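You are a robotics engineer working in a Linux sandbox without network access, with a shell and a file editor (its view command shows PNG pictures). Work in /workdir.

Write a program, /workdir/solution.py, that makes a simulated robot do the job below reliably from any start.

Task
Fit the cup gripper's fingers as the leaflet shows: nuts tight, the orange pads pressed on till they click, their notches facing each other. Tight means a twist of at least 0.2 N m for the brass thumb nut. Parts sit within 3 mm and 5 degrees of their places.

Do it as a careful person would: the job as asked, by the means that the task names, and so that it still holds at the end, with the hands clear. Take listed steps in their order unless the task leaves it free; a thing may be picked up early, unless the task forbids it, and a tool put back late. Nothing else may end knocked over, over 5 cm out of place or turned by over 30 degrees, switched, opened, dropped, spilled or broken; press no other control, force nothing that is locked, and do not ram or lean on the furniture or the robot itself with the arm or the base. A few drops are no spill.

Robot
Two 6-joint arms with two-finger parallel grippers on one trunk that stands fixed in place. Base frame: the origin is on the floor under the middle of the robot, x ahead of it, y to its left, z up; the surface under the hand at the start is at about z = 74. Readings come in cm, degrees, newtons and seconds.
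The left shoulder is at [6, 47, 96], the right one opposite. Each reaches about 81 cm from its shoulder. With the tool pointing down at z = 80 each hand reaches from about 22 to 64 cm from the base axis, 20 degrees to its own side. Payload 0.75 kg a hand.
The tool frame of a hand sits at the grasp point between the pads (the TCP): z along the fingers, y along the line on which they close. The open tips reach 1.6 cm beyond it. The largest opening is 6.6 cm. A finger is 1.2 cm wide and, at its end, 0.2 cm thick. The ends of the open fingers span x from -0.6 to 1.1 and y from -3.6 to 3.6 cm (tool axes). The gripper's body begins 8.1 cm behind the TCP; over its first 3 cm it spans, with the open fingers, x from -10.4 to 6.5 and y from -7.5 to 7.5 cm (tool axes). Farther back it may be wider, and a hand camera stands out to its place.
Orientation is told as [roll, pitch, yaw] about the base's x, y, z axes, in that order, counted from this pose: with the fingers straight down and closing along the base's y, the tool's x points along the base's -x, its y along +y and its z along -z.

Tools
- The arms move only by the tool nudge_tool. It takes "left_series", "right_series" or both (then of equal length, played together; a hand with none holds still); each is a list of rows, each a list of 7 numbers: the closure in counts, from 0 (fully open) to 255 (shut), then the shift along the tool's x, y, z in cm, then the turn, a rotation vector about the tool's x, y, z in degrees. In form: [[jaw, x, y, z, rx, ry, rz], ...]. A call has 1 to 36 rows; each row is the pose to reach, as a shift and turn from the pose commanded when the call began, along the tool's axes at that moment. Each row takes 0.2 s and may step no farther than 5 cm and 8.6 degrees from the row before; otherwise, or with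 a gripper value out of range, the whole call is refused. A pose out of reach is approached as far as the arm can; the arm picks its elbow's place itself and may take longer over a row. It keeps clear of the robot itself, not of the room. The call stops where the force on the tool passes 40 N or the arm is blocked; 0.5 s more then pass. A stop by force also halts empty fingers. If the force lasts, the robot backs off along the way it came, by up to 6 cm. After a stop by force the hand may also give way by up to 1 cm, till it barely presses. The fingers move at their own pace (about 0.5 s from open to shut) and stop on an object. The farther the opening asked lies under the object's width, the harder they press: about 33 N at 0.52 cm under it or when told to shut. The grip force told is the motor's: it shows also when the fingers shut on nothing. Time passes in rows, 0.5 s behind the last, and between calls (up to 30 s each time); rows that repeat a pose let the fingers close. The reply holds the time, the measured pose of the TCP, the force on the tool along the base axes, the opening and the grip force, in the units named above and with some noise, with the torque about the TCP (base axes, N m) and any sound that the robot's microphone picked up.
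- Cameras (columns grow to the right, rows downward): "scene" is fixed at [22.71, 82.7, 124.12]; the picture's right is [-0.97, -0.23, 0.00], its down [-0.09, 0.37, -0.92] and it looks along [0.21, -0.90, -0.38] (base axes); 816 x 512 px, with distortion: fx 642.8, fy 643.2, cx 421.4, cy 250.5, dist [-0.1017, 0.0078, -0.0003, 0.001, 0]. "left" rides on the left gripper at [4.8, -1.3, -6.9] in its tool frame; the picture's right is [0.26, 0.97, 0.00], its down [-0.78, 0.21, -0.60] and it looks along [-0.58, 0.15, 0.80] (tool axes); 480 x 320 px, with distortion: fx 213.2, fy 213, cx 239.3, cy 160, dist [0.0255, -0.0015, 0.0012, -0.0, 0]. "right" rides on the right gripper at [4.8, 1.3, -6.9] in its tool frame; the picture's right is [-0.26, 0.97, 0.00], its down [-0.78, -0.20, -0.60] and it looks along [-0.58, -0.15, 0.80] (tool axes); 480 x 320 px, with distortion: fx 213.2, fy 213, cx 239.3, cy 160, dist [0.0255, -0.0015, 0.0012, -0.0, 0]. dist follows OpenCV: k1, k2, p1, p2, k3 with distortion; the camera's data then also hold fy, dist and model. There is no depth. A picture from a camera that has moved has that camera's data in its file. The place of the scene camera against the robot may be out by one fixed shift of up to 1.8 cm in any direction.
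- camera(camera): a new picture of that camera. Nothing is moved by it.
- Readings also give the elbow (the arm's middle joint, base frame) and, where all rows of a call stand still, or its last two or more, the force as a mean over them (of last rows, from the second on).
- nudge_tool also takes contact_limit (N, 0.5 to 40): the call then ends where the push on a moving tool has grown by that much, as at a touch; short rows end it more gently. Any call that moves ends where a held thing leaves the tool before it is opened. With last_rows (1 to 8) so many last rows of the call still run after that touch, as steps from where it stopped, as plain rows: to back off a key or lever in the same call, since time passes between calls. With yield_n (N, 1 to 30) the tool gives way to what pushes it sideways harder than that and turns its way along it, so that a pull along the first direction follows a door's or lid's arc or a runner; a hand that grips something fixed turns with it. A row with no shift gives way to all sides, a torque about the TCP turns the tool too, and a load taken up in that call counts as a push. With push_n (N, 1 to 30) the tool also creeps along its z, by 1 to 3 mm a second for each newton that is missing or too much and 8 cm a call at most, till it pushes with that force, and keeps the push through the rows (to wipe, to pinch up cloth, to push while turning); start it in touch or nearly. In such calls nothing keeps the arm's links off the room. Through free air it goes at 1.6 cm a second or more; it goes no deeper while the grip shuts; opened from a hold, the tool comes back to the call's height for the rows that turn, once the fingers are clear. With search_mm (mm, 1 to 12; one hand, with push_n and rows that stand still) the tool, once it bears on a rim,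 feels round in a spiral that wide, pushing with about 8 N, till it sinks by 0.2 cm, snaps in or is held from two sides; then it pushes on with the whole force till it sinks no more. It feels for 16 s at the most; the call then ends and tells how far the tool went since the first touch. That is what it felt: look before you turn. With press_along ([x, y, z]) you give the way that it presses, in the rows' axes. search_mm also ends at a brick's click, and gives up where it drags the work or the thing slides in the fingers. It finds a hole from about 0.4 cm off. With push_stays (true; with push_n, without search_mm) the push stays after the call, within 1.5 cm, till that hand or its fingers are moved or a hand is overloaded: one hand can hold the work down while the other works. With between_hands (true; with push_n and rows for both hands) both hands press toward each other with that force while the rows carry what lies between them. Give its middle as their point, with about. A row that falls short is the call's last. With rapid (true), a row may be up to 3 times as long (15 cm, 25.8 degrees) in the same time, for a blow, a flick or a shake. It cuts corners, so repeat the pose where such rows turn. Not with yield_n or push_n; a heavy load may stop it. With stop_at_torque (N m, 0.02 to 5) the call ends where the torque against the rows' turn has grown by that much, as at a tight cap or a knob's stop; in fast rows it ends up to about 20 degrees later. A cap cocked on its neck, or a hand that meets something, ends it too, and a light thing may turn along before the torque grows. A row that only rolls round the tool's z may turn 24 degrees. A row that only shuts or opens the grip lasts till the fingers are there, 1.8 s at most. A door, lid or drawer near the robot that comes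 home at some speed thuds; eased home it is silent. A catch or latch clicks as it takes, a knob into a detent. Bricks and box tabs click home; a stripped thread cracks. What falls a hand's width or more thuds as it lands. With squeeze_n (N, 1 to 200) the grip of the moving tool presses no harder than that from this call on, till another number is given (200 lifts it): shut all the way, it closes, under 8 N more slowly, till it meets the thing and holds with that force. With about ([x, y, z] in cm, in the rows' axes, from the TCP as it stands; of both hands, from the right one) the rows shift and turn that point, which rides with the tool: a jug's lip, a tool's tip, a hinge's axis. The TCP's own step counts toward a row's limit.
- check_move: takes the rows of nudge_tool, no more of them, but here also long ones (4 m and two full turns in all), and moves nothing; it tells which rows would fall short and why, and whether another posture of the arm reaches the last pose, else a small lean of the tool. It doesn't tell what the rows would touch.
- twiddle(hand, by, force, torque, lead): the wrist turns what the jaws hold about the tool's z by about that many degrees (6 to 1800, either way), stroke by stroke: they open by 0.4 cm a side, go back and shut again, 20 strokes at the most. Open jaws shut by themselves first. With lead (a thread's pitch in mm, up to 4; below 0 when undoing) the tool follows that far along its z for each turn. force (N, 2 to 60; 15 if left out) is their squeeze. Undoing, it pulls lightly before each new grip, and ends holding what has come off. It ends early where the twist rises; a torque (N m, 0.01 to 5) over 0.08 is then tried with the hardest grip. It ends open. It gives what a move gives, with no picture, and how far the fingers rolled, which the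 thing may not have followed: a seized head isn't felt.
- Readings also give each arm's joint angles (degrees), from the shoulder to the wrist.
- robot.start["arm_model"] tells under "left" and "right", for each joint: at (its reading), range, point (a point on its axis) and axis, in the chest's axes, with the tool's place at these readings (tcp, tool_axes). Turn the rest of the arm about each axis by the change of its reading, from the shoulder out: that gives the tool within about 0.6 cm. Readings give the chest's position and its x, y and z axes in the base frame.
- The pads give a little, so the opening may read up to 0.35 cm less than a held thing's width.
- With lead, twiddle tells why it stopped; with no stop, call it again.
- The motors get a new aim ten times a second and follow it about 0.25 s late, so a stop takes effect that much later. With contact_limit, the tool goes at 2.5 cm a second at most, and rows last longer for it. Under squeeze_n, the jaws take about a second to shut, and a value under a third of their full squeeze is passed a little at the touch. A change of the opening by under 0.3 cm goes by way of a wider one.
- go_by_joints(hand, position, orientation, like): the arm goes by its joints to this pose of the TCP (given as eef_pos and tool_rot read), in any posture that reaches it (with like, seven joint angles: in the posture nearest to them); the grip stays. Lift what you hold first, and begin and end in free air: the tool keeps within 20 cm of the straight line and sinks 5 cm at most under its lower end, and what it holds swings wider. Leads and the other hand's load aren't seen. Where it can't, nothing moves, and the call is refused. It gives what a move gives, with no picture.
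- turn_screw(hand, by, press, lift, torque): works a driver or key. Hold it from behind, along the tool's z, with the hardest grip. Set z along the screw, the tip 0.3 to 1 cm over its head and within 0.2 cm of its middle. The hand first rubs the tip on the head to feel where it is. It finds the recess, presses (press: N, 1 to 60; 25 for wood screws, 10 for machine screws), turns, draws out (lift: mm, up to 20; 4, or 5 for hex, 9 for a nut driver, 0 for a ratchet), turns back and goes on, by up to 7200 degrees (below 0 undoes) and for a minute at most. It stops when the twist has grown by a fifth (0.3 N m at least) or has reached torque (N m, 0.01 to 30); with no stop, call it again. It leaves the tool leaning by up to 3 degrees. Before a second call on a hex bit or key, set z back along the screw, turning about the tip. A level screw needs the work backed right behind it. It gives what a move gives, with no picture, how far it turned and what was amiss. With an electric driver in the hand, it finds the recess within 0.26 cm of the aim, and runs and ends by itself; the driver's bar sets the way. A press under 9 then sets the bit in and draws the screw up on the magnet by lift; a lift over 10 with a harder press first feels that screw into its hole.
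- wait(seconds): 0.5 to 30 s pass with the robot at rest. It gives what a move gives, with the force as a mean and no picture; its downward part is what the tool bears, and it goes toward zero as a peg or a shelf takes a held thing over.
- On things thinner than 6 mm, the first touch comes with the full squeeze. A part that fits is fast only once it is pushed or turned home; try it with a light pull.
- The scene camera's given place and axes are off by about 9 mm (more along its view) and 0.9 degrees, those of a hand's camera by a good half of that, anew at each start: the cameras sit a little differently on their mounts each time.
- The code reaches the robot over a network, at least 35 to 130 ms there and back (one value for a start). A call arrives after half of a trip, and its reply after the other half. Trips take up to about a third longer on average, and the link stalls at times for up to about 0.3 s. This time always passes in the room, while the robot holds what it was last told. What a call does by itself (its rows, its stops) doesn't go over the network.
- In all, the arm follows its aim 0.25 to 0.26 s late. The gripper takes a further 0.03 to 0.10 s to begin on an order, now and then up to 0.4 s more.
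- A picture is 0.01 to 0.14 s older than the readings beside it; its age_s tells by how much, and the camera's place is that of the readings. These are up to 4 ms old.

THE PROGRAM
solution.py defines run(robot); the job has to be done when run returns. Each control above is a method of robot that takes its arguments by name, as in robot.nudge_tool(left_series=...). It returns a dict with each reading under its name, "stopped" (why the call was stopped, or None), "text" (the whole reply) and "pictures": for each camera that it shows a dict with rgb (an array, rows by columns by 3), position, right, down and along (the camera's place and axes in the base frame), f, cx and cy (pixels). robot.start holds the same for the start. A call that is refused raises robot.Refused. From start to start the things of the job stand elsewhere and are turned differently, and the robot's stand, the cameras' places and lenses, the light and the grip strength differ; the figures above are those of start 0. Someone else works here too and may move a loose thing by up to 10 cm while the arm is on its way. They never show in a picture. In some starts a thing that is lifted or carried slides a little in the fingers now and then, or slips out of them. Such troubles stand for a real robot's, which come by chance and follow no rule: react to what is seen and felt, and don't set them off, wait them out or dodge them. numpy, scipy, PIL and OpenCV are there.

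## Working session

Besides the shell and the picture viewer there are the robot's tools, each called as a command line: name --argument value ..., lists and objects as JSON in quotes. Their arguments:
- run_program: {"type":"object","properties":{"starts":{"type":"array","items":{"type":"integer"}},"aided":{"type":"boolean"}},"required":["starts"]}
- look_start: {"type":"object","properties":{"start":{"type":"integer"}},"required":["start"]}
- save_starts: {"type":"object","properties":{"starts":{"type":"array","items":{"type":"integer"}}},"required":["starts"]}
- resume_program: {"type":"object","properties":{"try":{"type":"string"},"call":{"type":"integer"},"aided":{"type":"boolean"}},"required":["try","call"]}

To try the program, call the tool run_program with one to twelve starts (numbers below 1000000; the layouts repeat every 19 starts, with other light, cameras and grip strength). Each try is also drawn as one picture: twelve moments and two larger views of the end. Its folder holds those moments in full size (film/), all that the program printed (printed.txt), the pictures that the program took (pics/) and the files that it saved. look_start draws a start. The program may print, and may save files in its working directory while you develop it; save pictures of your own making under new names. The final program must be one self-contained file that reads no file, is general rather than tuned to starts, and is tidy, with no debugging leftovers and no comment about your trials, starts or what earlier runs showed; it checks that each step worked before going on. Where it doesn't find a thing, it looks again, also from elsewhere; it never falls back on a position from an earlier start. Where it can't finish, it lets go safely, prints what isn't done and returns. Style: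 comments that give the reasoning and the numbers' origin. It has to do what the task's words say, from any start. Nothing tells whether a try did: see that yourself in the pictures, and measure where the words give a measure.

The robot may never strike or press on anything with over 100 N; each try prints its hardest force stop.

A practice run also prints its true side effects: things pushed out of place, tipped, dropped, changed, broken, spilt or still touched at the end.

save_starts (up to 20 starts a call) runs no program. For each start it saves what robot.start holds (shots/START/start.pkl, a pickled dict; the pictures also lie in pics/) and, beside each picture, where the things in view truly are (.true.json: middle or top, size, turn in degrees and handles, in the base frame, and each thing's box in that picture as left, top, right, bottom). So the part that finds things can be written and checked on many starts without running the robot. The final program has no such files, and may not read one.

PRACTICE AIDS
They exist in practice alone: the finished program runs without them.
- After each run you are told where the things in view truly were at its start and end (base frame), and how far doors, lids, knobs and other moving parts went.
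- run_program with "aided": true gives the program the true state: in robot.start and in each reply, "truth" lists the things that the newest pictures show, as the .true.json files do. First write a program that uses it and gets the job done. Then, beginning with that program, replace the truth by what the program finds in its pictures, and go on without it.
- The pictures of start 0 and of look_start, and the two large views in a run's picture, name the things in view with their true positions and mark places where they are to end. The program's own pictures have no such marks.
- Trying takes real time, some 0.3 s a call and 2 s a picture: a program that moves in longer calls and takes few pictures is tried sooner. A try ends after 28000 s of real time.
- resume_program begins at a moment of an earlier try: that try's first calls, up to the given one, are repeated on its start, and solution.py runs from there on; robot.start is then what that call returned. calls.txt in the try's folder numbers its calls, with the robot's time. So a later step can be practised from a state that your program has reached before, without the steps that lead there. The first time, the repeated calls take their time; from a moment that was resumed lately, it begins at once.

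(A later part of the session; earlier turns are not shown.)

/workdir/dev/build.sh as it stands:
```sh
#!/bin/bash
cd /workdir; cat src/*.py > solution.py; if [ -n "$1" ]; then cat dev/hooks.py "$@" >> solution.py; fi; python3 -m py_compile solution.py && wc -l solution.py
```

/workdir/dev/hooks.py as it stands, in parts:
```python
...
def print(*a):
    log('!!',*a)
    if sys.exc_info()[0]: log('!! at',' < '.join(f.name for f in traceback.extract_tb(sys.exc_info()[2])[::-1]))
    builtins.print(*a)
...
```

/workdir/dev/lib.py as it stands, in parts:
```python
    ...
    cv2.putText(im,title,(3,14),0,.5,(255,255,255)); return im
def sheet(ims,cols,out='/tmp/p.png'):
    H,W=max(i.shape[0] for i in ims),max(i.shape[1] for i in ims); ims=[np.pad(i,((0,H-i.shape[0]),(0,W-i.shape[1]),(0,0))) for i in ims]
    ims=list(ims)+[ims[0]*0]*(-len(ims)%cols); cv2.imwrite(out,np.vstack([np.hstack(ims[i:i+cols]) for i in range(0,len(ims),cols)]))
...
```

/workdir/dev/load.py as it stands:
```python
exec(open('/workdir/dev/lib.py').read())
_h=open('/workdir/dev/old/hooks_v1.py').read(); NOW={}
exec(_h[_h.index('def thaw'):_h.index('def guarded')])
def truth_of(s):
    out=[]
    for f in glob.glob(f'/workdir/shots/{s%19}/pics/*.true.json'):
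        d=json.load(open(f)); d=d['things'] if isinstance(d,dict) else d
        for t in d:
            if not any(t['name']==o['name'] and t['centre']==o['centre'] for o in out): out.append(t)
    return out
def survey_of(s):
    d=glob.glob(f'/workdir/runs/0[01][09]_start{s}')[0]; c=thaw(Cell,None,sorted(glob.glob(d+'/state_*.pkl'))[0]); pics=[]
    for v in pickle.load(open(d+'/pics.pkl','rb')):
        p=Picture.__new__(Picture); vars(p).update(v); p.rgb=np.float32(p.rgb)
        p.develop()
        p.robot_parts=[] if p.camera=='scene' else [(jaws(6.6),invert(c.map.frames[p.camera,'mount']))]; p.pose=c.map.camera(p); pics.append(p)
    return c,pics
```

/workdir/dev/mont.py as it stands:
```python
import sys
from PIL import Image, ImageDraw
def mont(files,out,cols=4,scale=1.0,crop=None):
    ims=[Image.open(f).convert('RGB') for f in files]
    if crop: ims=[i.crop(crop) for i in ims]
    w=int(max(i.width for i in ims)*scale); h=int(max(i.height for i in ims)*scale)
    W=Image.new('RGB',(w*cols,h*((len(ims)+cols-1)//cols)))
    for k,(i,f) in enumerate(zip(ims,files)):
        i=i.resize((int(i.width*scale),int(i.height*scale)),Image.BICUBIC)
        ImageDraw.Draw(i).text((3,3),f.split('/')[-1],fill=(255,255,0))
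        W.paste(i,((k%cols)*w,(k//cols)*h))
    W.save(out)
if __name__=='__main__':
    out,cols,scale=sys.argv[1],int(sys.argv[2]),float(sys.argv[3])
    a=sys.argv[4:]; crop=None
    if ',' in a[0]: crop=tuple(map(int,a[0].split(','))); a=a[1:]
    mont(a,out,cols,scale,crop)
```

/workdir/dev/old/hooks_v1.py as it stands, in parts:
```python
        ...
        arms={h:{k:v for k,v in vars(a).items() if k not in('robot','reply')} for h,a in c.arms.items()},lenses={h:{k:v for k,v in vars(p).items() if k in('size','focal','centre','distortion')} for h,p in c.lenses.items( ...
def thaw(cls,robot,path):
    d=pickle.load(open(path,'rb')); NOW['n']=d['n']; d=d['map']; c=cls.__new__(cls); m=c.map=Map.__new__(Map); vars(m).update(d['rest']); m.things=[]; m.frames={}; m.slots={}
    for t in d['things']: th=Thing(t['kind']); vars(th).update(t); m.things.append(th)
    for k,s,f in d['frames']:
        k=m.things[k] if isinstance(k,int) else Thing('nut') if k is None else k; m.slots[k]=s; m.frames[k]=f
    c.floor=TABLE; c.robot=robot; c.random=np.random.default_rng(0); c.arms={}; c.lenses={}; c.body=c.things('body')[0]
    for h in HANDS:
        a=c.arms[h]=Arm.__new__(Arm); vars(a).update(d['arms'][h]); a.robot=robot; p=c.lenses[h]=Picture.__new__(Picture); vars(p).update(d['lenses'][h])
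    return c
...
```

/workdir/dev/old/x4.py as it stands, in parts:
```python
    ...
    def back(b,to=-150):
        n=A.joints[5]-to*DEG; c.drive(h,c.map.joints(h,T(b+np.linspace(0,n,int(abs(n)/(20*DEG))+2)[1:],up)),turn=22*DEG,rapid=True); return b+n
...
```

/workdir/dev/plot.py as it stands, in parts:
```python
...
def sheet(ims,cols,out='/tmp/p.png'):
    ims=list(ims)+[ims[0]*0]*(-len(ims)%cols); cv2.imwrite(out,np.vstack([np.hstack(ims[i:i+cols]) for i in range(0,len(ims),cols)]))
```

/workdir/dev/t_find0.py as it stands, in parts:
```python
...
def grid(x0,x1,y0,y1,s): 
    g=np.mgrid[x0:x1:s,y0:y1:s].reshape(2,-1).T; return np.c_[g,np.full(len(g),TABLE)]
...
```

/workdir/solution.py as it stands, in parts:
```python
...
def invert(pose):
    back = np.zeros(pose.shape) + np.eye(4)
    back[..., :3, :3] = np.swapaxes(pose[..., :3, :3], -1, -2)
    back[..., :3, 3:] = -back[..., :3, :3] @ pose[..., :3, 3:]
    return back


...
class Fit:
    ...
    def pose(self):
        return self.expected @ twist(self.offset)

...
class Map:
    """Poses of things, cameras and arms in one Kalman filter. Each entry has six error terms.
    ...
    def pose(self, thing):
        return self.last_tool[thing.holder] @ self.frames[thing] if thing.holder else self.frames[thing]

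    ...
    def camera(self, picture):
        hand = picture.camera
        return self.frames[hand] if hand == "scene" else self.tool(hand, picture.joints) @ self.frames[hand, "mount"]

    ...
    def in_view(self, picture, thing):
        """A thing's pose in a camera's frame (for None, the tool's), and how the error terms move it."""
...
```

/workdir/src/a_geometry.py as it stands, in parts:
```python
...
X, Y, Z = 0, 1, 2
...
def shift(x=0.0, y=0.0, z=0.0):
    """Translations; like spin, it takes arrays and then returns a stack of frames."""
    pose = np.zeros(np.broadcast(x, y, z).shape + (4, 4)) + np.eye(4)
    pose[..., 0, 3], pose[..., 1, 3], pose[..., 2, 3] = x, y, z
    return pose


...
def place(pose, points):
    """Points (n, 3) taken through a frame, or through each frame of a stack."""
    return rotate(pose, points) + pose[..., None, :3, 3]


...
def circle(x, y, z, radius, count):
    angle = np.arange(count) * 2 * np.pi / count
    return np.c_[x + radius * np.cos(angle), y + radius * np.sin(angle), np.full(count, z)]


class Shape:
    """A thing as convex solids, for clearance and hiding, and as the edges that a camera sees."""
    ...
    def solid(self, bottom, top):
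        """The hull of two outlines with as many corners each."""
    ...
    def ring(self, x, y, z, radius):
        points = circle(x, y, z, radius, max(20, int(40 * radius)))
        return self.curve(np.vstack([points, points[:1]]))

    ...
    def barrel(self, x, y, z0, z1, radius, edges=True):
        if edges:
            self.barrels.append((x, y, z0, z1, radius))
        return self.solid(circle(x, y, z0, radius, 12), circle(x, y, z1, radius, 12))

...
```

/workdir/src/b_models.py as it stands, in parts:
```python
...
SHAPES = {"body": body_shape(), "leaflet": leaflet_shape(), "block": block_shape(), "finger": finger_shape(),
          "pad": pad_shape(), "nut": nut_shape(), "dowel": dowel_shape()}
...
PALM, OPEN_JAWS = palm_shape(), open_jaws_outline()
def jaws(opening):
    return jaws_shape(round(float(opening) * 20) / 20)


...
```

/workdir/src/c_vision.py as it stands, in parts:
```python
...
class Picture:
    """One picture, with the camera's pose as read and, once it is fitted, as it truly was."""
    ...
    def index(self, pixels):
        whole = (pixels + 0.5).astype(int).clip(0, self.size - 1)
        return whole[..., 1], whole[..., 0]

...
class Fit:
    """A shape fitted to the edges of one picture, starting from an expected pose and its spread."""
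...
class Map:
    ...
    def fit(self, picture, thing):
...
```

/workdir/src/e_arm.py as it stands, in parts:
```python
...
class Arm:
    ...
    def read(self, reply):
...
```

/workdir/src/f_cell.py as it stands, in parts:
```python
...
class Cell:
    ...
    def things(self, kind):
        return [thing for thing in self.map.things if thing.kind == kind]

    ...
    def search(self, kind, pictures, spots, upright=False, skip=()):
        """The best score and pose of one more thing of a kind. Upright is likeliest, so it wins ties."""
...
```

```bash
cd /workdir && python3 - <<'EOF'
import pickle
d=pickle.load(open('runs/018_start13/probe.pkl','rb'))
print(len(d))
for h,T,t in d[:5]: print(h,len(T),t[:500],'\n')
EOF
awk '/^\[216 /,/^\[408 /' runs/017_start3/log.txt | grep stop_ | cut -c1-190 | awk '{print $1,$9,$10,$11,$12,$13,$14,$15,$16,$17,$18,$19,$20,$21,$22,$23,$24,$25,$26,$27,$28}' | sed -n '1p;6p;12,26p'
```

```text
260
left 35 left hand would fall short: row 26, 27, 28, 29, 30, 31, 32, 33, 34, 35 (row 26: the arm would meet the robot's body; short by 1.1 cm and 0.0 degrees; no clear posture reaches the last pose from here) 

right 35 right hand would fall short: row 31, 32, 33, 34, 35 (row 31: the arm would meet the robot's body; short by 0.4 cm and 0.0 degrees; no clear posture reaches the last pose from here) 

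left 31 left hand would fall short: row 24, 25, 26, 27, 28, 29, 30, 31 (row 24: the arm would meet the robot's body; short by 1.0 cm and 0.0 degrees; no clear posture reaches the last pose from here) 

right 35 every row is in reach 

left 35 left hand would fall short: row 4, 5, 6, 7, 8, 9, 10, 11, 12, 13, 14, 15, 16, 17, 18, 19, 20, 21, 22, 23, 24, 25, 26, 27, 28, 29, 30, 31, 32, 33, 34, 35 (row 4: the arm would meet the other arm; short by 1.6 cm and 2.0 degrees; no clear posture reaches the last pose from here) 

[222 0.3} [50.3, 9.03, 88.01] F [-8.0, 5.0, -1.0] M [-0.05, -0.11, 0.08] w 2.63      
[253 0.3} [50.26, 8.89, 87.79] F [-9.1, 4.6, -0.6] M [0.03, -0.23, 0.11] w 2.57      
[289 0.3} [50.29, 8.96, 87.46] F [-7.7, 4.4, 0.0] M [0.14, 0.16, 0.12] w 2.55      
[295 0.3} [50.3, 9.04, 87.34] F [-7.8, 5.3, 0.7] M [0.03, -0.16, 0.06] w 2.58      
[301 0.3} [50.3, 8.97, 87.34] F [-8.7, 5.4, -0.3] M [-0.1, -0.14, 0.11] w 2.64      
[307 0.3} [50.34, 9.05, 87.22] F [-10.0, 7.3, 0.1] M [-0.06, -0.25, 0.09] w 2.58      
[313 0.3} [49.99, 8.36, 87.26] F [-6.2, 1.2, 0.0] M [-0.03, -0.1, 0.22] w 2.51      
[319 0.3} [50.2, 8.76, 87.17] F [-10.2, 5.0, 0.1] M [0.05, -0.04, 0.09] w 2.6      
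[325 0.3} [50.36, 9.14, 87.2] F [-8.2, 5.2, -0.6] M [-0.02, -0.09, 0.14] w 2.62      
[331 0.3} [50.27, 8.92, 87.24] F [-9.8, 4.5, 0.3] M [-0.01, -0.04, 0.19] w 2.62      
[337 0.3} [50.24, 8.86, 87.23] F [-8.6, 3.3, -0.1] M [0.02, -0.04, 0.14] w 2.61      
[343 0.3} [50.05, 8.4, 87.18] F [-8.4, 2.6, 0.0] M [-0.02, -0.03, 0.14] w 2.55      
[349 0.3} [50.3, 8.97, 87.21] F [-9.3, 5.1, 0.8] M [0.08, -0.05, 0.17] w 2.63      
[355 0.3} [50.27, 8.91, 87.25] F [-9.2, 4.8, 0.5] M [-0.02, -0.06, 0.18] w 2.6      
[361 0.3} [50.22, 8.84, 87.19] F [-8.6, 4.7, -0.6] M [0.03, -0.05, 0.17] w 2.62      
[367 0.3} [50.2, 8.74, 87.21] F [-9.2, 4.5, 0.4] M [-0.01, -0.05, 0.13] w 2.6      
[373 0.3} [50.24, 8.85, 87.21] F [-9.8, 5.5, 0.4] M [0.01, -0.03, 0.13] w 2.6      
```

```bash
cd /workdir && python3 - <<'EOF'
import pickle,numpy as np
for run,a,b in (('017_start10',270,302),('017_start10',365,407),('017_start3',1320,1360),('017_start3',1545,1571)):
    R=pickle.load(open(f'runs/{run}/rec.pkl','rb')); print(run)
    for i in range(a,b):
        n,kw,o=R[i]
        if 'stop_at_torque' in kw:
            h='left' if 'left_series' in kw else 'right'; nut=[t for t in R[min(i+4,len(R)-1)][2].get('truth',[]) if 'nut' in t['name'] and t['centre'][2]>80]
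            print(i+1,len(kw[h+'_series']),kw['rapid'],o[h+'_eef_pos'],o[h+'_tool_rot'],'F',o[h+'_ft_force'],'M',o[h+'_moment'],o[h+'_grip_width'],o[h+'_grasp_force'],(o['stopped'] or '')[:60],[(t['centre'][2],t['yaw']) for t in nut])
print(nut)
EOF
```

```text
017_start10
273 20 False [50.59, 4.27, 87.84] [1.2, -32.3, -106.3] F [-7.3, 4.9, -1.2] M [0.14, -0.1, 0.08] 2.54 28.1  [(86.1, 149.0)]
279 20 False [50.56, 4.14, 87.86] [1.0, -32.2, -106.4] F [-9.4, 6.7, 0.9] M [-0.01, -0.24, 0.06] 2.56 27.8  [(86.0, 29.0)]
285 20 False [50.57, 4.21, 87.83] [1.0, -32.0, -105.9] F [-9.3, 5.4, 0.2] M [0.0, -0.22, 0.19] 2.54 27.7  [(86.0, -90.0)]
291 20 False [50.21, 4.35, 87.19] [-1.1, -28.4, -3.8] F [-1.6, 3.1, -3.3] M [-0.1, -0.11, -0.18] 2.58 28.6 stopped in row 4 (left hand): the torque grew by the amount  [(86.0, -106.0)]
298 20 False [50.3, 4.33, 87.13] [-1.4, -28.6, -4.4] F [-0.4, 2.8, 0.4] M [0.02, -0.06, -0.15] 2.55 28.1 stopped in row 4 (left hand): the torque grew by the amount  [(86.0, -107.0)]
017_start10
370 10 True [50.66, -18.05, 87.37] [0.3, 0.9, 41.2] F [-5.9, -4.0, -0.3] M [-0.09, -0.17, 0.07] 2.52 28.2  [(86.2, -66.0), (86.0, -107.0)]
371 10 True [50.21, -18.67, 87.31] [-0.9, -0.4, -108.8] F [6.8, 4.1, -0.8] M [-0.1, 0.13, 0.07] 2.52 28.7  [(86.2, -66.0), (86.0, -107.0)]
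379 10 True [50.63, -18.11, 87.36] [0.3, 1.1, 41.1] F [-5.4, -3.4, 0.7] M [0.06, -0.16, 0.1] 2.55 28.2  [(86.1, -6.0), (86.0, -107.0)]
380 10 True [50.22, -18.61, 87.26] [-0.8, -0.3, -109.0] F [7.2, 3.1, -0.7] M [-0.05, 0.14, 0.1] 2.55 28.3  [(86.1, -6.0), (86.0, -107.0)]
388 20 False [50.64, -18.07, 87.22] [0.2, 1.1, 41.2] F [-4.9, -3.4, 0.7] M [0.11, -0.09, 0.08] 2.55 27.7  [(86.0, 54.0), (86.0, -107.0)]
389 20 False [50.21, -18.65, 87.15] [-0.8, -0.4, -109.0] F [6.4, 4.0, -0.4] M [0.18, 0.0, 0.09] 2.55 27.5  [(86.0, 54.0), (86.0, -107.0)]
397 20 False [50.61, -18.02, 87.16] [0.2, 1.2, 51.8] F [0.3, -0.5, 0.0] M [0.07, 0.05, -0.12] 2.56 28.0 stopped in row 20 (right hand): the torque grew by the amoun [(86.0, -83.0), (86.0, -107.0)]
403 20 False [51.74, -16.51, 87.46] [-1.0, -3.5, 50.6] F [2.1, 2.6, -0.2] M [0.0, -0.03, -0.07] 0.0 21.9 stopped in row 20 (right hand): the torque grew by the amoun [(86.0, -87.0), (86.0, -107.0)]
017_start3
1327 10 True [50.55, -12.88, 87.62] [-0.6, 1.2, 44.9] F [3.5, 2.4, 6.9] M [-0.21, 0.14, 0.09] 2.56 20.0  [(86.2, -29.0), (86.0, -92.0)]
1328 10 True [50.22, -13.48, 87.55] [0.3, -0.8, -105.2] F [8.2, 5.7, 0.6] M [-0.12, 0.06, 0.07] 2.56 19.4  [(86.2, -29.0), (86.0, -92.0)]
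1336 10 True [50.54, -12.87, 87.48] [-0.8, 1.0, 44.5] F [-6.8, -5.9, 0.2] M [0.15, -0.07, 0.06] 2.56 20.1  [(86.1, 31.0), (86.0, -92.0)]
1337 10 True [50.25, -13.45, 87.42] [0.3, -0.8, -105.6] F [4.6, 3.6, 0.4] M [0.17, -0.02, 0.08] 2.56 20.3  [(86.1, 31.0), (86.0, -92.0)]
1345 20 False [50.53, -12.87, 87.33] [-0.8, 1.0, 44.5] F [-5.9, -4.2, -0.2] M [0.13, -0.11, 0.07] 2.53 19.8  [(86.0, 90.0), (86.0, -92.0)]
1346 20 False [50.22, -13.42, 87.27] [0.3, -0.9, -105.8] F [1.8, 1.4, -0.4] M [0.2, -0.1, 0.07] 2.53 19.5  [(86.0, 90.0), (86.0, -92.0)]
1354 20 False [50.57, -12.85, 87.35] [-0.7, 0.6, 44.8] F [-1.9, -0.9, 1.0] M [0.09, -0.07, 0.22] 2.61 19.4  [(86.0, 6.0), (86.0, -92.0)]
1355 20 False [49.48, -11.63, 87.84] [0.8, 0.8, -79.5] F [-4.7, -4.4, -0.1] M [0.03, -0.05, -0.04] 0.01 15.8 stopped in row 19 (right hand): the held thing left the tool [(86.0, 6.0), (86.0, -92.0)]
017_start3
1552 20 False [50.66, -12.75, 87.38] [-1.0, 0.7, 44.7] F [-2.4, -1.7, -0.5] M [0.02, -0.09, 0.14] 2.57 19.8  [(86.0, -3.0), (86.0, -92.0)]
1553 20 False [50.24, -13.32, 87.29] [1.0, -0.8, -105.2] F [9.8, 6.4, 0.4] M [-0.07, 0.16, 0.13] 2.57 20.2  [(86.0, -3.0), (86.0, -92.0)]
1561 21 False [50.69, -11.84, 87.35] [-1.3, -0.6, 72.1] F [-2.5, -1.4, 0.4] M [0.06, 0.03, -0.08] 2.42 19.6 stopped in row 18 (right hand): the torque grew by the amoun [(86.0, -3.0), (86.0, -92.0)]
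1567 20 False [50.77, -10.84, 87.5] [-2.0, -2.3, 72.0] F [5.2, 5.0, 2.9] M [-0.03, -0.03, -0.07] 0.03 15.1 stopped in row 19 (right hand): the torque grew by the amoun [(86.0, -3.0), (86.0, -92.0)]
[{'name': 'brass thumb nut', 'centre': [50.3, -13.0, 86.0], 'size': [2.7, 2.7, 1.6], 'yaw': -3.0, 'tilt': 0, 'foot_top_z': [85.2, 86.8]}, {'name': 'brass thumb nut', 'centre': [50.3, 9.0, 86.0], 'size': [2.7, 2.7, 1.6], 'yaw': -92.0, 'tilt': 0, 'foot_top_z': [85.2, 86.8]}]
```

```bash
cd /workdir && cat > dev/t_body.py <<'EOF'
exec(open('/workdir/dev/lib.py').read()); import re
d=pickle.load(open('/workdir/runs/018_start13/probe.pkl','rb')); rows=[]
for h,T,t in d:
    m=re.search(r"row (\d+): the arm would meet the robot's body; short by ([\d.]+)",t)
    sh=shift(6,47 if h=='left' else -47,96); sg=1 if h=='left' else -1
    if m and int(m[1])>6: P=shift(float(m[2]))@T[int(m[1])-1]; hit=1
    elif 'every row' in t: P=T[-1]; hit=0
    else: continue
    pts=np.vstack([place(P,PALM.wire),place(P,jaws(6.6).wire)]); w=P[:3,3]-19.975*P[:3,2]; p=pts[pts[:,0].argmin()]
    rows.append((hit,*P[:3,3]*[1,sg,1],*w*[1,sg,1],*p*[1,sg,1],pts[:,2].min()))
rows=np.array(rows); print(len(rows),rows[:,0].sum())
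import matplotlib; matplotlib.use('Agg'); import matplotlib.pyplot as plt
f,a=plt.subplots(2,2,figsize=(13,9)); H=rows[:,0]>0
for ax,(i,j,k,t) in zip(a.ravel(),((5,4,6,'wrist x vs y, col z'),(8,7,9,'rearmost hand x vs y, col z'),(6,4,5,'wrist x vs z'),(9,7,8,'hand x vs z'))):
    s=ax.scatter(rows[H,i],rows[H,j],c=rows[H,k],cmap='jet'); ax.scatter(rows[~H,i],rows[~H,j],c='k',marker='+'); plt.colorbar(s); ax.set_title(t); ax.grid()
plt.tight_layout(); plt.savefig('/tmp/p.png',dpi=80)
EOF
python3 dev/t_body.py
```

```text
227 164.0Traceback (most recent call last):
  File "/workdir/dev/t_body.py", line 12, in <module>
    import matplotlib; matplotlib.use('Agg'); import matplotlib.pyplot as plt
    ^^^^^^^^^^^^^^^^^
ModuleNotFoundError: No module named 'matplotlib'
```

```bash
cd /workdir && cat > dev/scat.py <<'EOF'
import cv2,numpy as np
def scat(x,y,c,x2=(),y2=(),title='',W=620,H=400):
    im=np.full((H,W,3),255,np.uint8); X=np.r_[x,x2]; Y=np.r_[y,y2]
    f=lambda a,b:(int(40+(a-X.min())/np.ptp(X)*(W-55)),int(H-25-(b-Y.min())/np.ptp(Y)*(H-50)))
    for k,(V,ax) in enumerate(((X,0),(Y,1))):
        st=10**np.floor(np.log10(np.ptp(V))); st/=5 if np.ptp(V)/st<2.5 else 2 if np.ptp(V)/st<6 else 1
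        for v in np.arange(np.ceil(V.min()/st)*st,V.max(),st):
            p,q=(f(v,Y.min()),f(v,Y.max())) if ax==0 else (f(X.min(),v),f(X.max(),v))
            cv2.line(im,p,q,(220,220,220)); cv2.putText(im,'%g'%round(v,3),(p[0]-8,H-8) if ax==0 else (2,p[1]+4),0,.4,(0,0,0))
    col=cv2.applyColorMap(np.uint8(255*(c-np.min(c))/(np.ptp(c)+1e-9))[:,None],cv2.COLORMAP_JET)[:,0]
    for a,b,k in zip(x,y,col): cv2.circle(im,f(a,b),3,k.tolist(),-1)
    for a,b in zip(x2,y2): cv2.drawMarker(im,f(a,b),(0,0,0),0,6)
    cv2.putText(im,title+' col %.1f..%.1f'%(np.min(c),np.max(c)),(45,15),0,.5,(0,0,0)); return im
EOF
python3 - <<'EOF'
s=open('/workdir/dev/t_body.py').read()
s=s[:s.index('import matplotlib')]+'''exec(open('/workdir/dev/scat.py').read()); H=rows[:,0]>0
sheet([scat(rows[H,i],rows[H,j],rows[H,k],rows[~H,i],rows[~H,j],t) for i,j,k,t in ((5,4,6,'wrist x vs y, col z'),(8,7,9,'rearmost hand x vs y, col z'),(2,1,3,'tcp x vs y'),(9,7,8,'hand x vs z'))],2)
'''
open('/workdir/dev/t_body.py','w').write(s)
EOF
python3 dev/t_body.py
```

```text
227 164.0
```

View /tmp/p.png

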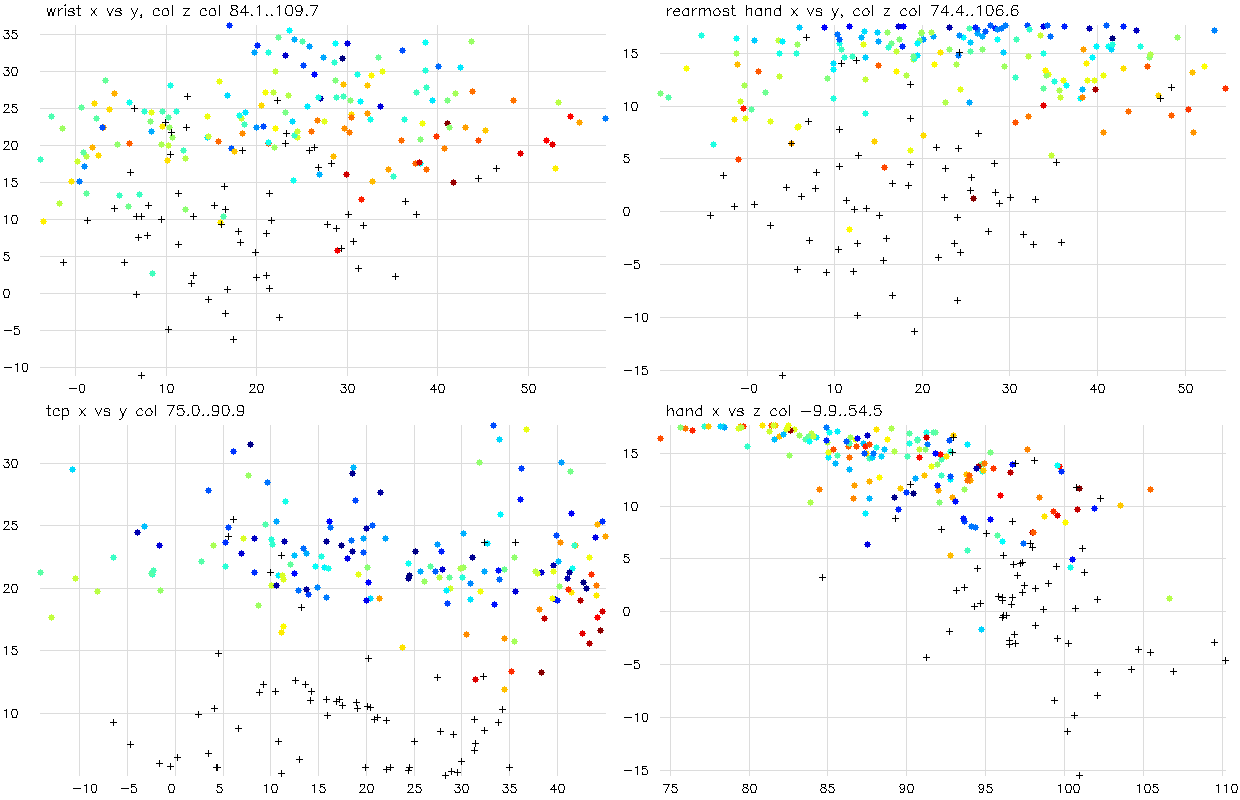

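```bash
cd /workdir && cat > dev/t_body2.py <<'EOF'
exec(open('/workdir/dev/lib.py').read()); import re
from scipy.optimize import least_squares
d=pickle.load(open('/workdir/runs/018_start13/probe.pkl','rb')); P=[];H=[]
for h,T,t in d:
    m=re.search(r"row (\d+): the arm would meet the robot's body; short by ([\d.]+)",t); sg=1 if h=='left' else -1
    if m and int(m[1])>6: Q=shift(float(m[2]))@T[int(m[1])-1]; hit=1
    elif 'every row' in t: Q=T[-1]; hit=0
    else: continue
    P.append(np.vstack([place(Q,PALM.wire),place(Q,jaws(6.6).wire)])*[1,sg,1]); H.append(hit)
P=np.array(P);H=np.array(H)>0
def dist(p):
    a=np.maximum(P[...,0]-p[0],P[...,2]-p[1]).min(1); b=np.maximum(np.hypot(P[...,0]-p[2],P[...,1]-47)-p[3],P[...,2]-p[4]).min(1); return np.minimum(a,b),a,b
r=least_squares(lambda p:np.where(H,dist(p)[0],np.minimum(dist(p)[0],0)),[17.5,83,6,9,100],loss='cauchy',f_scale=.4); print(r.x)
g,a,b=dist(r.x); print(np.percentile(g[H&(a<b)],[0,5,25,50,75,90,95,100]),np.sort(g[H&(a>b)]),np.sort(g[~H])[:10])
for i in np.flatnonzero(H&(g>1)): print(g[i].round(1),a[i].round(1),b[i].round(1),P[i].min(0),P[i].max(0))
EOF
python3 dev/t_body2.py
```

```text
[17.47 82.85  6.32  9.19 92.28]
[-1.88 -0.93 -0.18  0.02  0.12  0.2   0.3   0.51] [-0.94 -0.84 -0.81 -0.8  -0.79 -0.61 -0.54 -0.5  -0.47 -0.33 -0.17 -0.14 -0.    0.18  0.29  0.3   0.32  0.36  0.48  0.65  0.68  0.75  0.83  0.85  0.92  1.2   1.32  1.39  2.01] [-0.34 -0.13 -0.1  -0.03 -0.02  0.05  0.2   0.29  0.46  0.67]
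1.3 4.3 1.3 [ 9.12 38.18 85.78] [ 27.33  54.5  111.48]
1.4 2.4 1.4 [15.38 33.34 75.19] [32.93 49.24 99.97]
2.0 2.7 2.0 [15.63 30.84 81.05] [ 38.48  48.59 102.75]
1.2 1.8 1.2 [16.5  37.51 79.55] [ 35.05  58.19 103.45]
```

```bash
cd /workdir && head -8 runs/017_start13/calls.txt | cut -c1-100; ls runs/017_start13 | head -5; ls runs/017_start13/pics | wc -l; ls runs/017_start13/fit* | wc -l; ls runs/017_start3/pics | wc -l;  ls runs/017_start3/fit* | wc -l; cat runs/017_start13/pics/004_left.json; cat dev/t_replay.py | head -12; du -sh runs; df -h /workdir | tail -n1
```

```text
1 9.6 s nudge_tool
2 11.6 s nudge_tool
3 11.7 s camera
4 18.4 s nudge_tool
5 18.5 s camera
6 20.5 s nudge_tool
7 20.6 s camera
8 22.7 s nudge_tool
calls.txt
film
film.png
fit_000_scene.jpg
fit_003_left.jpg
114
55
660
328
{"position": [37.1, 15.12, 100.51], "right": [0.3135, 0.8377, -0.4473], "down": [0.7038, 0.1113, 0.7017], "along": [0.6375, -0.5348, -0.5546], "f": 213.2, "cx": 239.3, "cy": 160.0, "fy": 213.0, "dist": [0.0255, -0.0015, 0.0012, -0.0, 0], "model": "radial", "age_s": 0.074}exec(open('/workdir/dev/load.py').read())
from PIL import Image
def pic(f):
    d=json.load(open(f[:-4]+'.json')); d['rgb']=np.array(Image.open(f).convert('RGB')); return d
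class R:
    def camera(s,camera): return dict(pictures={camera:pic(s.next)})
for s in map(int,sys.argv[1:]):
    d=glob.glob(f'/workdir/runs/0[01][09]_start{s}')[0]; fs=sorted(glob.glob(d+'/pics/*.png'))[3:]
    r=R(); r.start=pickle.load(open(f'/workdir/shots/{s}/start.pkl','rb')); c=Cell(r); c.drive=lambda *a,**k:None; r.next=fs[-1]; fs=fs[:-1]; t0=time.process_time(); FITS.clear()
    try: c.find_body()
    except Trouble as e: print(s,e,[(f.count,f.match) for f in FITS]); continue
    T=dict(truth_things(truth_of(s))); out=['%.2f'%FITS[-1].match]; e0=c.map.pose(c.body)[:2,3]-T['body'][:2,3]; l0=c.map.pose(c.things('leaflet')[0])
796M	runs
/dev/vda        252G  2.4G   79G   3% /
```

```bash
cd /workdir && cat > dev/replay.py <<'EOF'
# replays a recorded try through the program text given (must be the one that made the try)
import sys,os,glob,json,pickle
from PIL import Image
RUN=os.path.abspath(sys.argv[1]); os.makedirs('/tmp/replay_%s'%os.path.basename(RUN),exist_ok=True); os.chdir('/tmp/replay_%s'%os.path.basename(RUN))
exec(compile(open(sys.argv[2]).read(),'solution.py','exec'))
def pic(f):
    d=json.load(open(f[:-4]+'.json')); d['rgb']=np.array(Image.open(f).convert('RGB')); d['file']=f; return d
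class Replay:
    class Refused(Exception): pass
    def __init__(s,stop):
        s.rec=pickle.load(open(RUN+'/rec.pkl','rb')); s.fs=sorted(glob.glob(RUN+'/pics/*.png'),key=lambda f:int(os.path.basename(f).split('_')[0])); s.i=0; s.stop=stop
        n=int(RUN.split('start')[-1]); s.start=pickle.load(open(f'/workdir/shots/{n}/start.pkl','rb')); s.fs=s.fs[3:]
    def __getattr__(s,name):
        def call(**kw):
            if s.i>=min(len(s.rec),s.stop): raise SystemExit
            n,k,o=s.rec[s.i]; s.i+=1; assert n==name,(s.i,n,name)
            if n=='camera': s.last=s.fs.pop(0); o=dict(o,pictures={kw['camera']:pic(s.last)})
            return o
        return call
R=Replay(int(sys.argv[3])); OUT=[]
_chk=Map.check
def chk(self,p,t):
    if t is self.target and p.camera!='scene':
        e,eff=self.in_view(p,t); back=invert(self.camera(p))
        OUT.append(dict(file=R.last,n=R.i,kind=t.kind,held=t.holder,expected=e,spread=eff@self.spread@eff.T,mount=self.frames[p.camera,'mount'],opening=R.rec[R.i-1][2][p.camera+'_grip_width'] if p.camera+'_grip_width' in R.rec[R.i-1][2] else R.rec[R.i-2][2][p.camera+'_grip_width'],others=[(o.kind,back@self.pose(o)) for o in self.things if o is not t]))
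    _chk(self,p,t)
Map.check=chk
run(R); pickle.dump(OUT,open(RUN+'/fits.pkl','wb')); builtins.print(len(OUT),R.i)
EOF
dev/build.sh dev/none.py; cp solution.py /tmp/sol17.py; export OMP_NUM_THREADS=1 OPENBLAS_NUM_THREADS=1
(python3 dev/replay.py runs/017_start13 /tmp/sol17.py 120; python3 dev/replay.py runs/017_start17 /tmp/sol17.py 260) > /tmp/w1.txt 2>&1 &
python3 dev/replay.py runs/017_start10 /tmp/sol17.py 500; python3 dev/replay.py runs/017_start3 /tmp/sol17.py 220; wait; cat /tmp/w1.txt
```

```text
1836 solution.py
1529, in check_hold
  File "solution.py", line 1119, in look
  File "solution.py", line 1762, in call
  File "/workdir/dev/replay.py", line 16, in call
    n,k,o=s.rec[s.i]; s.i+=1; assert n==name,(s.i,n,name)
                                     ^^^^^^^
AssertionError: (53, 'nudge_tool', 'camera')

9 53
Trying again, since the grip on the finger missed
Trying again, since the grip on the finger missed
ine 1484, in watch
  File "solution.py", line 1119, in look
  File "solution.py", line 1762, in call
  File "/workdir/dev/replay.py", line 16, in call
    n,k,o=s.rec[s.i]; s.i+=1; assert n==name,(s.i,n,name)
                                     ^^^^^^^
AssertionError: (133, 'nudge_tool', 'camera')

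36 133
ine 1159, in survey
  File "solution.py", line 1119, in look
  File "solution.py", line 1762, in call
  File "/workdir/dev/replay.py", line 16, in call
    n,k,o=s.rec[s.i]; s.i+=1; assert n==name,(s.i,n,name)
                                     ^^^^^^^
AssertionError: (30, 'nudge_tool', 'camera')

0 30
, line 961, in steer
  File "solution.py", line 947, in send
  File "solution.py", line 1762, in call
  File "/workdir/dev/replay.py", line 16, in call
    n,k,o=s.rec[s.i]; s.i+=1; assert n==name,(s.i,n,name)
                                     ^^^^^^^
AssertionError: (43, 'camera', 'nudge_tool')

4 43
```

```bash
cd /workdir && cat > dev/t_dow2.py <<'EOF'
exec(open('/workdir/dev/load.py').read())
from PIL import Image
def pic(f):
    d=json.load(open(f[:-4]+'.json')); d['rgb']=np.array(Image.open(f).convert('RGB')); return d
def variant(rims,ends,r=.59,e=.49,c=.1):
    s=Shape().barrel(0,0,c,4.4-c,r)
    for i,(end,rim) in enumerate(((0,c),(4.4,4.4-c))):
        s.solid(circle(0,0,end,e,12),circle(0,0,rim,r,12))
        if ends[i]: s.ring(0,0,end,e)
        if rims[i]: s.ring(0,0,rim,r)
    return s
V={'old':SHAPES['dowel'],'both':variant((1,1),(1,1)),'ends':variant((0,0),(1,1)),'C':variant((1,0),(1,1)),'C47':variant((1,0),(1,1),e=.47,c=.12),'C51':variant((1,0),(1,1),e=.51,c=.08),'Cr57':variant((1,0),(1,1),r=.57),'Cr61':variant((1,0),(1,1),r=.61)}
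D=[d for f in sorted(glob.glob('/workdir/runs/*/fits.pkl')) for d in pickle.load(open(f,'rb')) if d['kind']=='dowel']
print(' '*14,list(V)); M=[]
for d in D:
    p=Picture('left',pic(d['file'])); bl=[(jaws(d['opening']),invert(d['mount']))]+[(SHAPES[k],P) for k,P in d['others']]; row=[]
    for k,s in V.items():
        SHAPES['dowel']=s; row.append(Fit(p,s,d['expected'],d['spread']+np.diag([.003]*3+[0]*3),bl).match)
    M.append(row); print(d['file'][-22:-9],str(d['held'])[0],np.array(row))
print(np.mean(M,0))
S={k:[] for k in V}
for s in range(0,19,2):
    c,pics=survey_of(s)
    for t in c.things('dowel'):
        for p in pics[1:]:
            SHAPES['dowel']=t.shape=V['old']; f=c.map.fit(p,t)
            if f.count>14:
                for k,sh in V.items(): SHAPES['dowel']=t.shape=sh; S[k].append(c.map.fit(p,t).match)
print({k:np.percentile(v,[10,50,90]).round(2).tolist() for k,v in S.items()})
EOF
sed -i 's/def thaw(cls,robot,path):/def thaw(cls,robot,path):/' dev/old/hooks_v1.py; OMP_NUM_THREADS=1 python3 dev/t_dow2.py
```

```text
               ['old', 'both', 'ends', 'C', 'C47', 'C51', 'Cr57', 'Cr61']
rt10/pics/039 N [0.46 0.31 0.55 0.6  0.62 0.54 0.5  0.62]
rt10/pics/043 N [0.23 0.32 0.45 0.62 0.61 0.34 0.31 0.6 ]
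rt10/pics/045 N [0.49 0.65 0.64 0.54 0.59 0.5  0.61 0.5 ]
rt10/pics/050 l [0.73 0.75 0.7  0.67 0.93 0.45 0.57 0.6 ]
rt10/pics/053 l [0.6  0.67 0.54 0.69 0.71 0.85 0.55 0.4 ]
rt10/pics/055 l [0.65 0.71 0.47 0.54 0.66 0.54 0.57 0.47]
rt10/pics/057 l [0.63 0.69 0.56 0.53 0.62 0.37 0.55 0.59]
rt10/pics/060 l [0.65 0.66 0.56 0.47 0.37 0.3  0.55 0.62]
rt10/pics/062 l [0.63 0.66 0.53 0.6  0.7  0.52 0.57 0.59]
rt17/pics/041 N [0.4  0.43 0.35 0.35 0.37 0.31 0.24 0.3 ]
rt17/pics/044 N [0.23 0.25 0.2  0.16 0.16 0.2  0.18 0.18]
rt17/pics/046 N [0.48 0.54 0.45 0.43 0.45 0.47 0.53 0.5 ]
rt17/pics/051 N [0.25 0.32 0.26 0.18 0.19 0.22 0.18 0.23]
art3/pics/043 N [0.74 0.83 0.86 0.82 0.85 0.82 0.84 0.85]
art3/pics/047 N [0.73 0.75 0.78 0.79 0.8  0.74 0.79 0.77]
art3/pics/049 N [0.71 0.82 0.87 0.88 0.88 0.77 0.73 0.82]
art3/pics/054 l [0.58 0.62 0.65 0.69 0.74 0.64 0.69 0.65]
art3/pics/056 l [0.7  0.62 0.77 0.72 0.72 0.64 0.63 0.74]
art3/pics/059 l [0.65 0.62 0.66 0.66 0.58 0.65 0.5  0.59]
art3/pics/061 l [0.69 0.54 0.55 0.59 0.62 0.7  0.45 0.63]
art3/pics/063 l [0.74 0.61 0.64 0.61 0.67 0.71 0.71 0.65]
art3/pics/065 l [0.72 0.65 0.49 0.57 0.71 0.71 0.64 0.69]
art3/pics/072 l [0.7  0.57 0.59 0.61 0.82 0.58 0.64 0.69]
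art3/pics/076 N [0.61 0.49 0.37 0.52 0.51 0.37 0.41 0.38]
rt3/pics/080_ N [0.95 0.91 0.91 0.93 0.96 0.94 0.94 0.88]
rt3/pics/083_ N [0.78 0.89 0.88 0.91 0.93 0.79 0.89 0.86]
rt3/pics/086_ N [0.78 0.85 0.85 0.88 0.89 0.83 0.88 0.76]
rt3/pics/088_ N [0.75 0.8  0.82 0.82 0.89 0.79 0.8  0.74]
rt3/pics/090_ N [0.74 0.77 0.8  0.76 0.87 0.73 0.76 0.72]
rt3/pics/094_ r [0.81 0.77 0.79 0.84 0.96 0.84 0.65 0.86]
rt3/pics/097_ r [0.72 0.73 0.64 0.75 0.84 0.75 0.73 0.74]
rt3/pics/099_ r [0.6  0.6  0.53 0.57 0.62 0.62 0.59 0.53]
rt3/pics/101_ r [0.51 0.48 0.49 0.49 0.55 0.55 0.54 0.47]
rt3/pics/106_ r [0.51 0.5  0.53 0.45 0.59 0.41 0.45 0.42]
rt3/pics/110_ N [0.5  0.49 0.48 0.39 0.45 0.44 0.44 0.44]
[0.62 0.62 0.61 0.62 0.67 0.59 0.59 0.6 ]Traceback (most recent call last):
  File "/workdir/dev/t_dow2.py", line 29, in <module>
    print({k:np.percentile(v,[10,50,90]).round(2).tolist() for k,v in S.items()})
             ~~~~~~~~~~~~~^^^^^^^^^^^^^^
    return _quantile_unchecked(
        a, q, axis, out, overwrite_input, method, keepdims, weights)
    return _ureduce(a,
                    func=_quantile_ureduce_func,
    ...<5 lines>...
                    overwrite_input=overwrite_input,
                    method=method)
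    r = func(a, **kwargs)
    result = _quantile(arr,
                       quantiles=q,
    ...<2 lines>...
                       out=out,
                       weights=wgt)
    slices_having_nans = np.isnan(arr[-1, ...])
                                  ~~~^^^^^^^^^
IndexError: index -1 is out of bounds for axis 0 with size 0
```

```bash
cd /workdir && python3 - <<'EOF'
s=open('dev/t_dow2.py').read()
s=s[:s.index('S={k:[]')]
a=s.index("V={"); b=s.index("\n",a)
s=s[:a]+"V={'C47':variant((1,0),(1,1),e=.47,c=.12),'C45':variant((1,0),(1,1),e=.45,c=.14),'C46':variant((1,0),(1,1),e=.46,c=.12),'C47b':variant((1,0),(1,1),e=.47,c=.15),'C47r':variant((1,0),(1,1),e=.47,c=.12,r=.6),'C47s':variant((1,0),(1,1),e=.47,c=.12,r=.58),'B47':variant((1,1),(1,1),e=.47,c=.12),'B46':variant((1,1),(1,1),e=.46,c=.14)}"+s[b:]
s=s.replace("; print(d['file'][-22:-9],str(d['held'])[0],np.array(row))","")
open('dev/t_dow2.py','w').write(s)
EOF
OMP_NUM_THREADS=1 python3 dev/t_dow2.py; cd runs/017_start17;  python3 ../../dev/mont.py /tmp/p.png 4 2.5 170,20,320,190 pics/041_left.png pics/044_left.png pics/046_left.png pics/051_left.png; awk '/^\[30 /,/^\[47 /' log.txt | grep pic | cut -c1-150
```

```text
               ['C47', 'C45', 'C46', 'C47b', 'C47r', 'C47s', 'B47', 'B46']
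[0.67 0.71 0.7  0.65 0.66 0.63 0.64 0.65]
[30 54]   pic r bo:253/0.86/0.7/0.7
[30 54] = pick left dowel  [43.79 28.35 76.2 ] [0. 0. 0.] TRUE [44.4, 28.2, 76.2] 72.0 0 cost 0.7 pinch [0.  0.  3.6] 1.2 lean 15 skew 0 station None
[33 91]   pic l bo:225/0.78/0.7/0.6 DO:40/0.40/5.2/0.0 DO:40/0.40/8.9/0.0 DO:40/0.40/10.1/0.0
[35 93]   pic l bo:250/0.83/0.5/0.8 DO:34/0.23/4.2/0.2 DO:34/0.26/7.4/0.1 DO:34/0.23/8.4/0.1
[37 95]   pic l bo:226/0.84/0.5/0.5 DO:30/0.54/3.3/0.3 DO:30/0.54/5.9/0.3 DO:30/0.58/6.7/0.3
[41 100]   pic l DO:54/0.26/1.4/0.9 DO:54/0.26/9.1/0.2 DO:54/0.26/10.8/0.1
[43 103]   pic l DO:73/0.34/1.6/0.6 DO:72/0.37/11.3/0.2 DO:72/0.37/13.5/0.2
[47 108]   pic l DO:51/0.68/1.8/1.4
```

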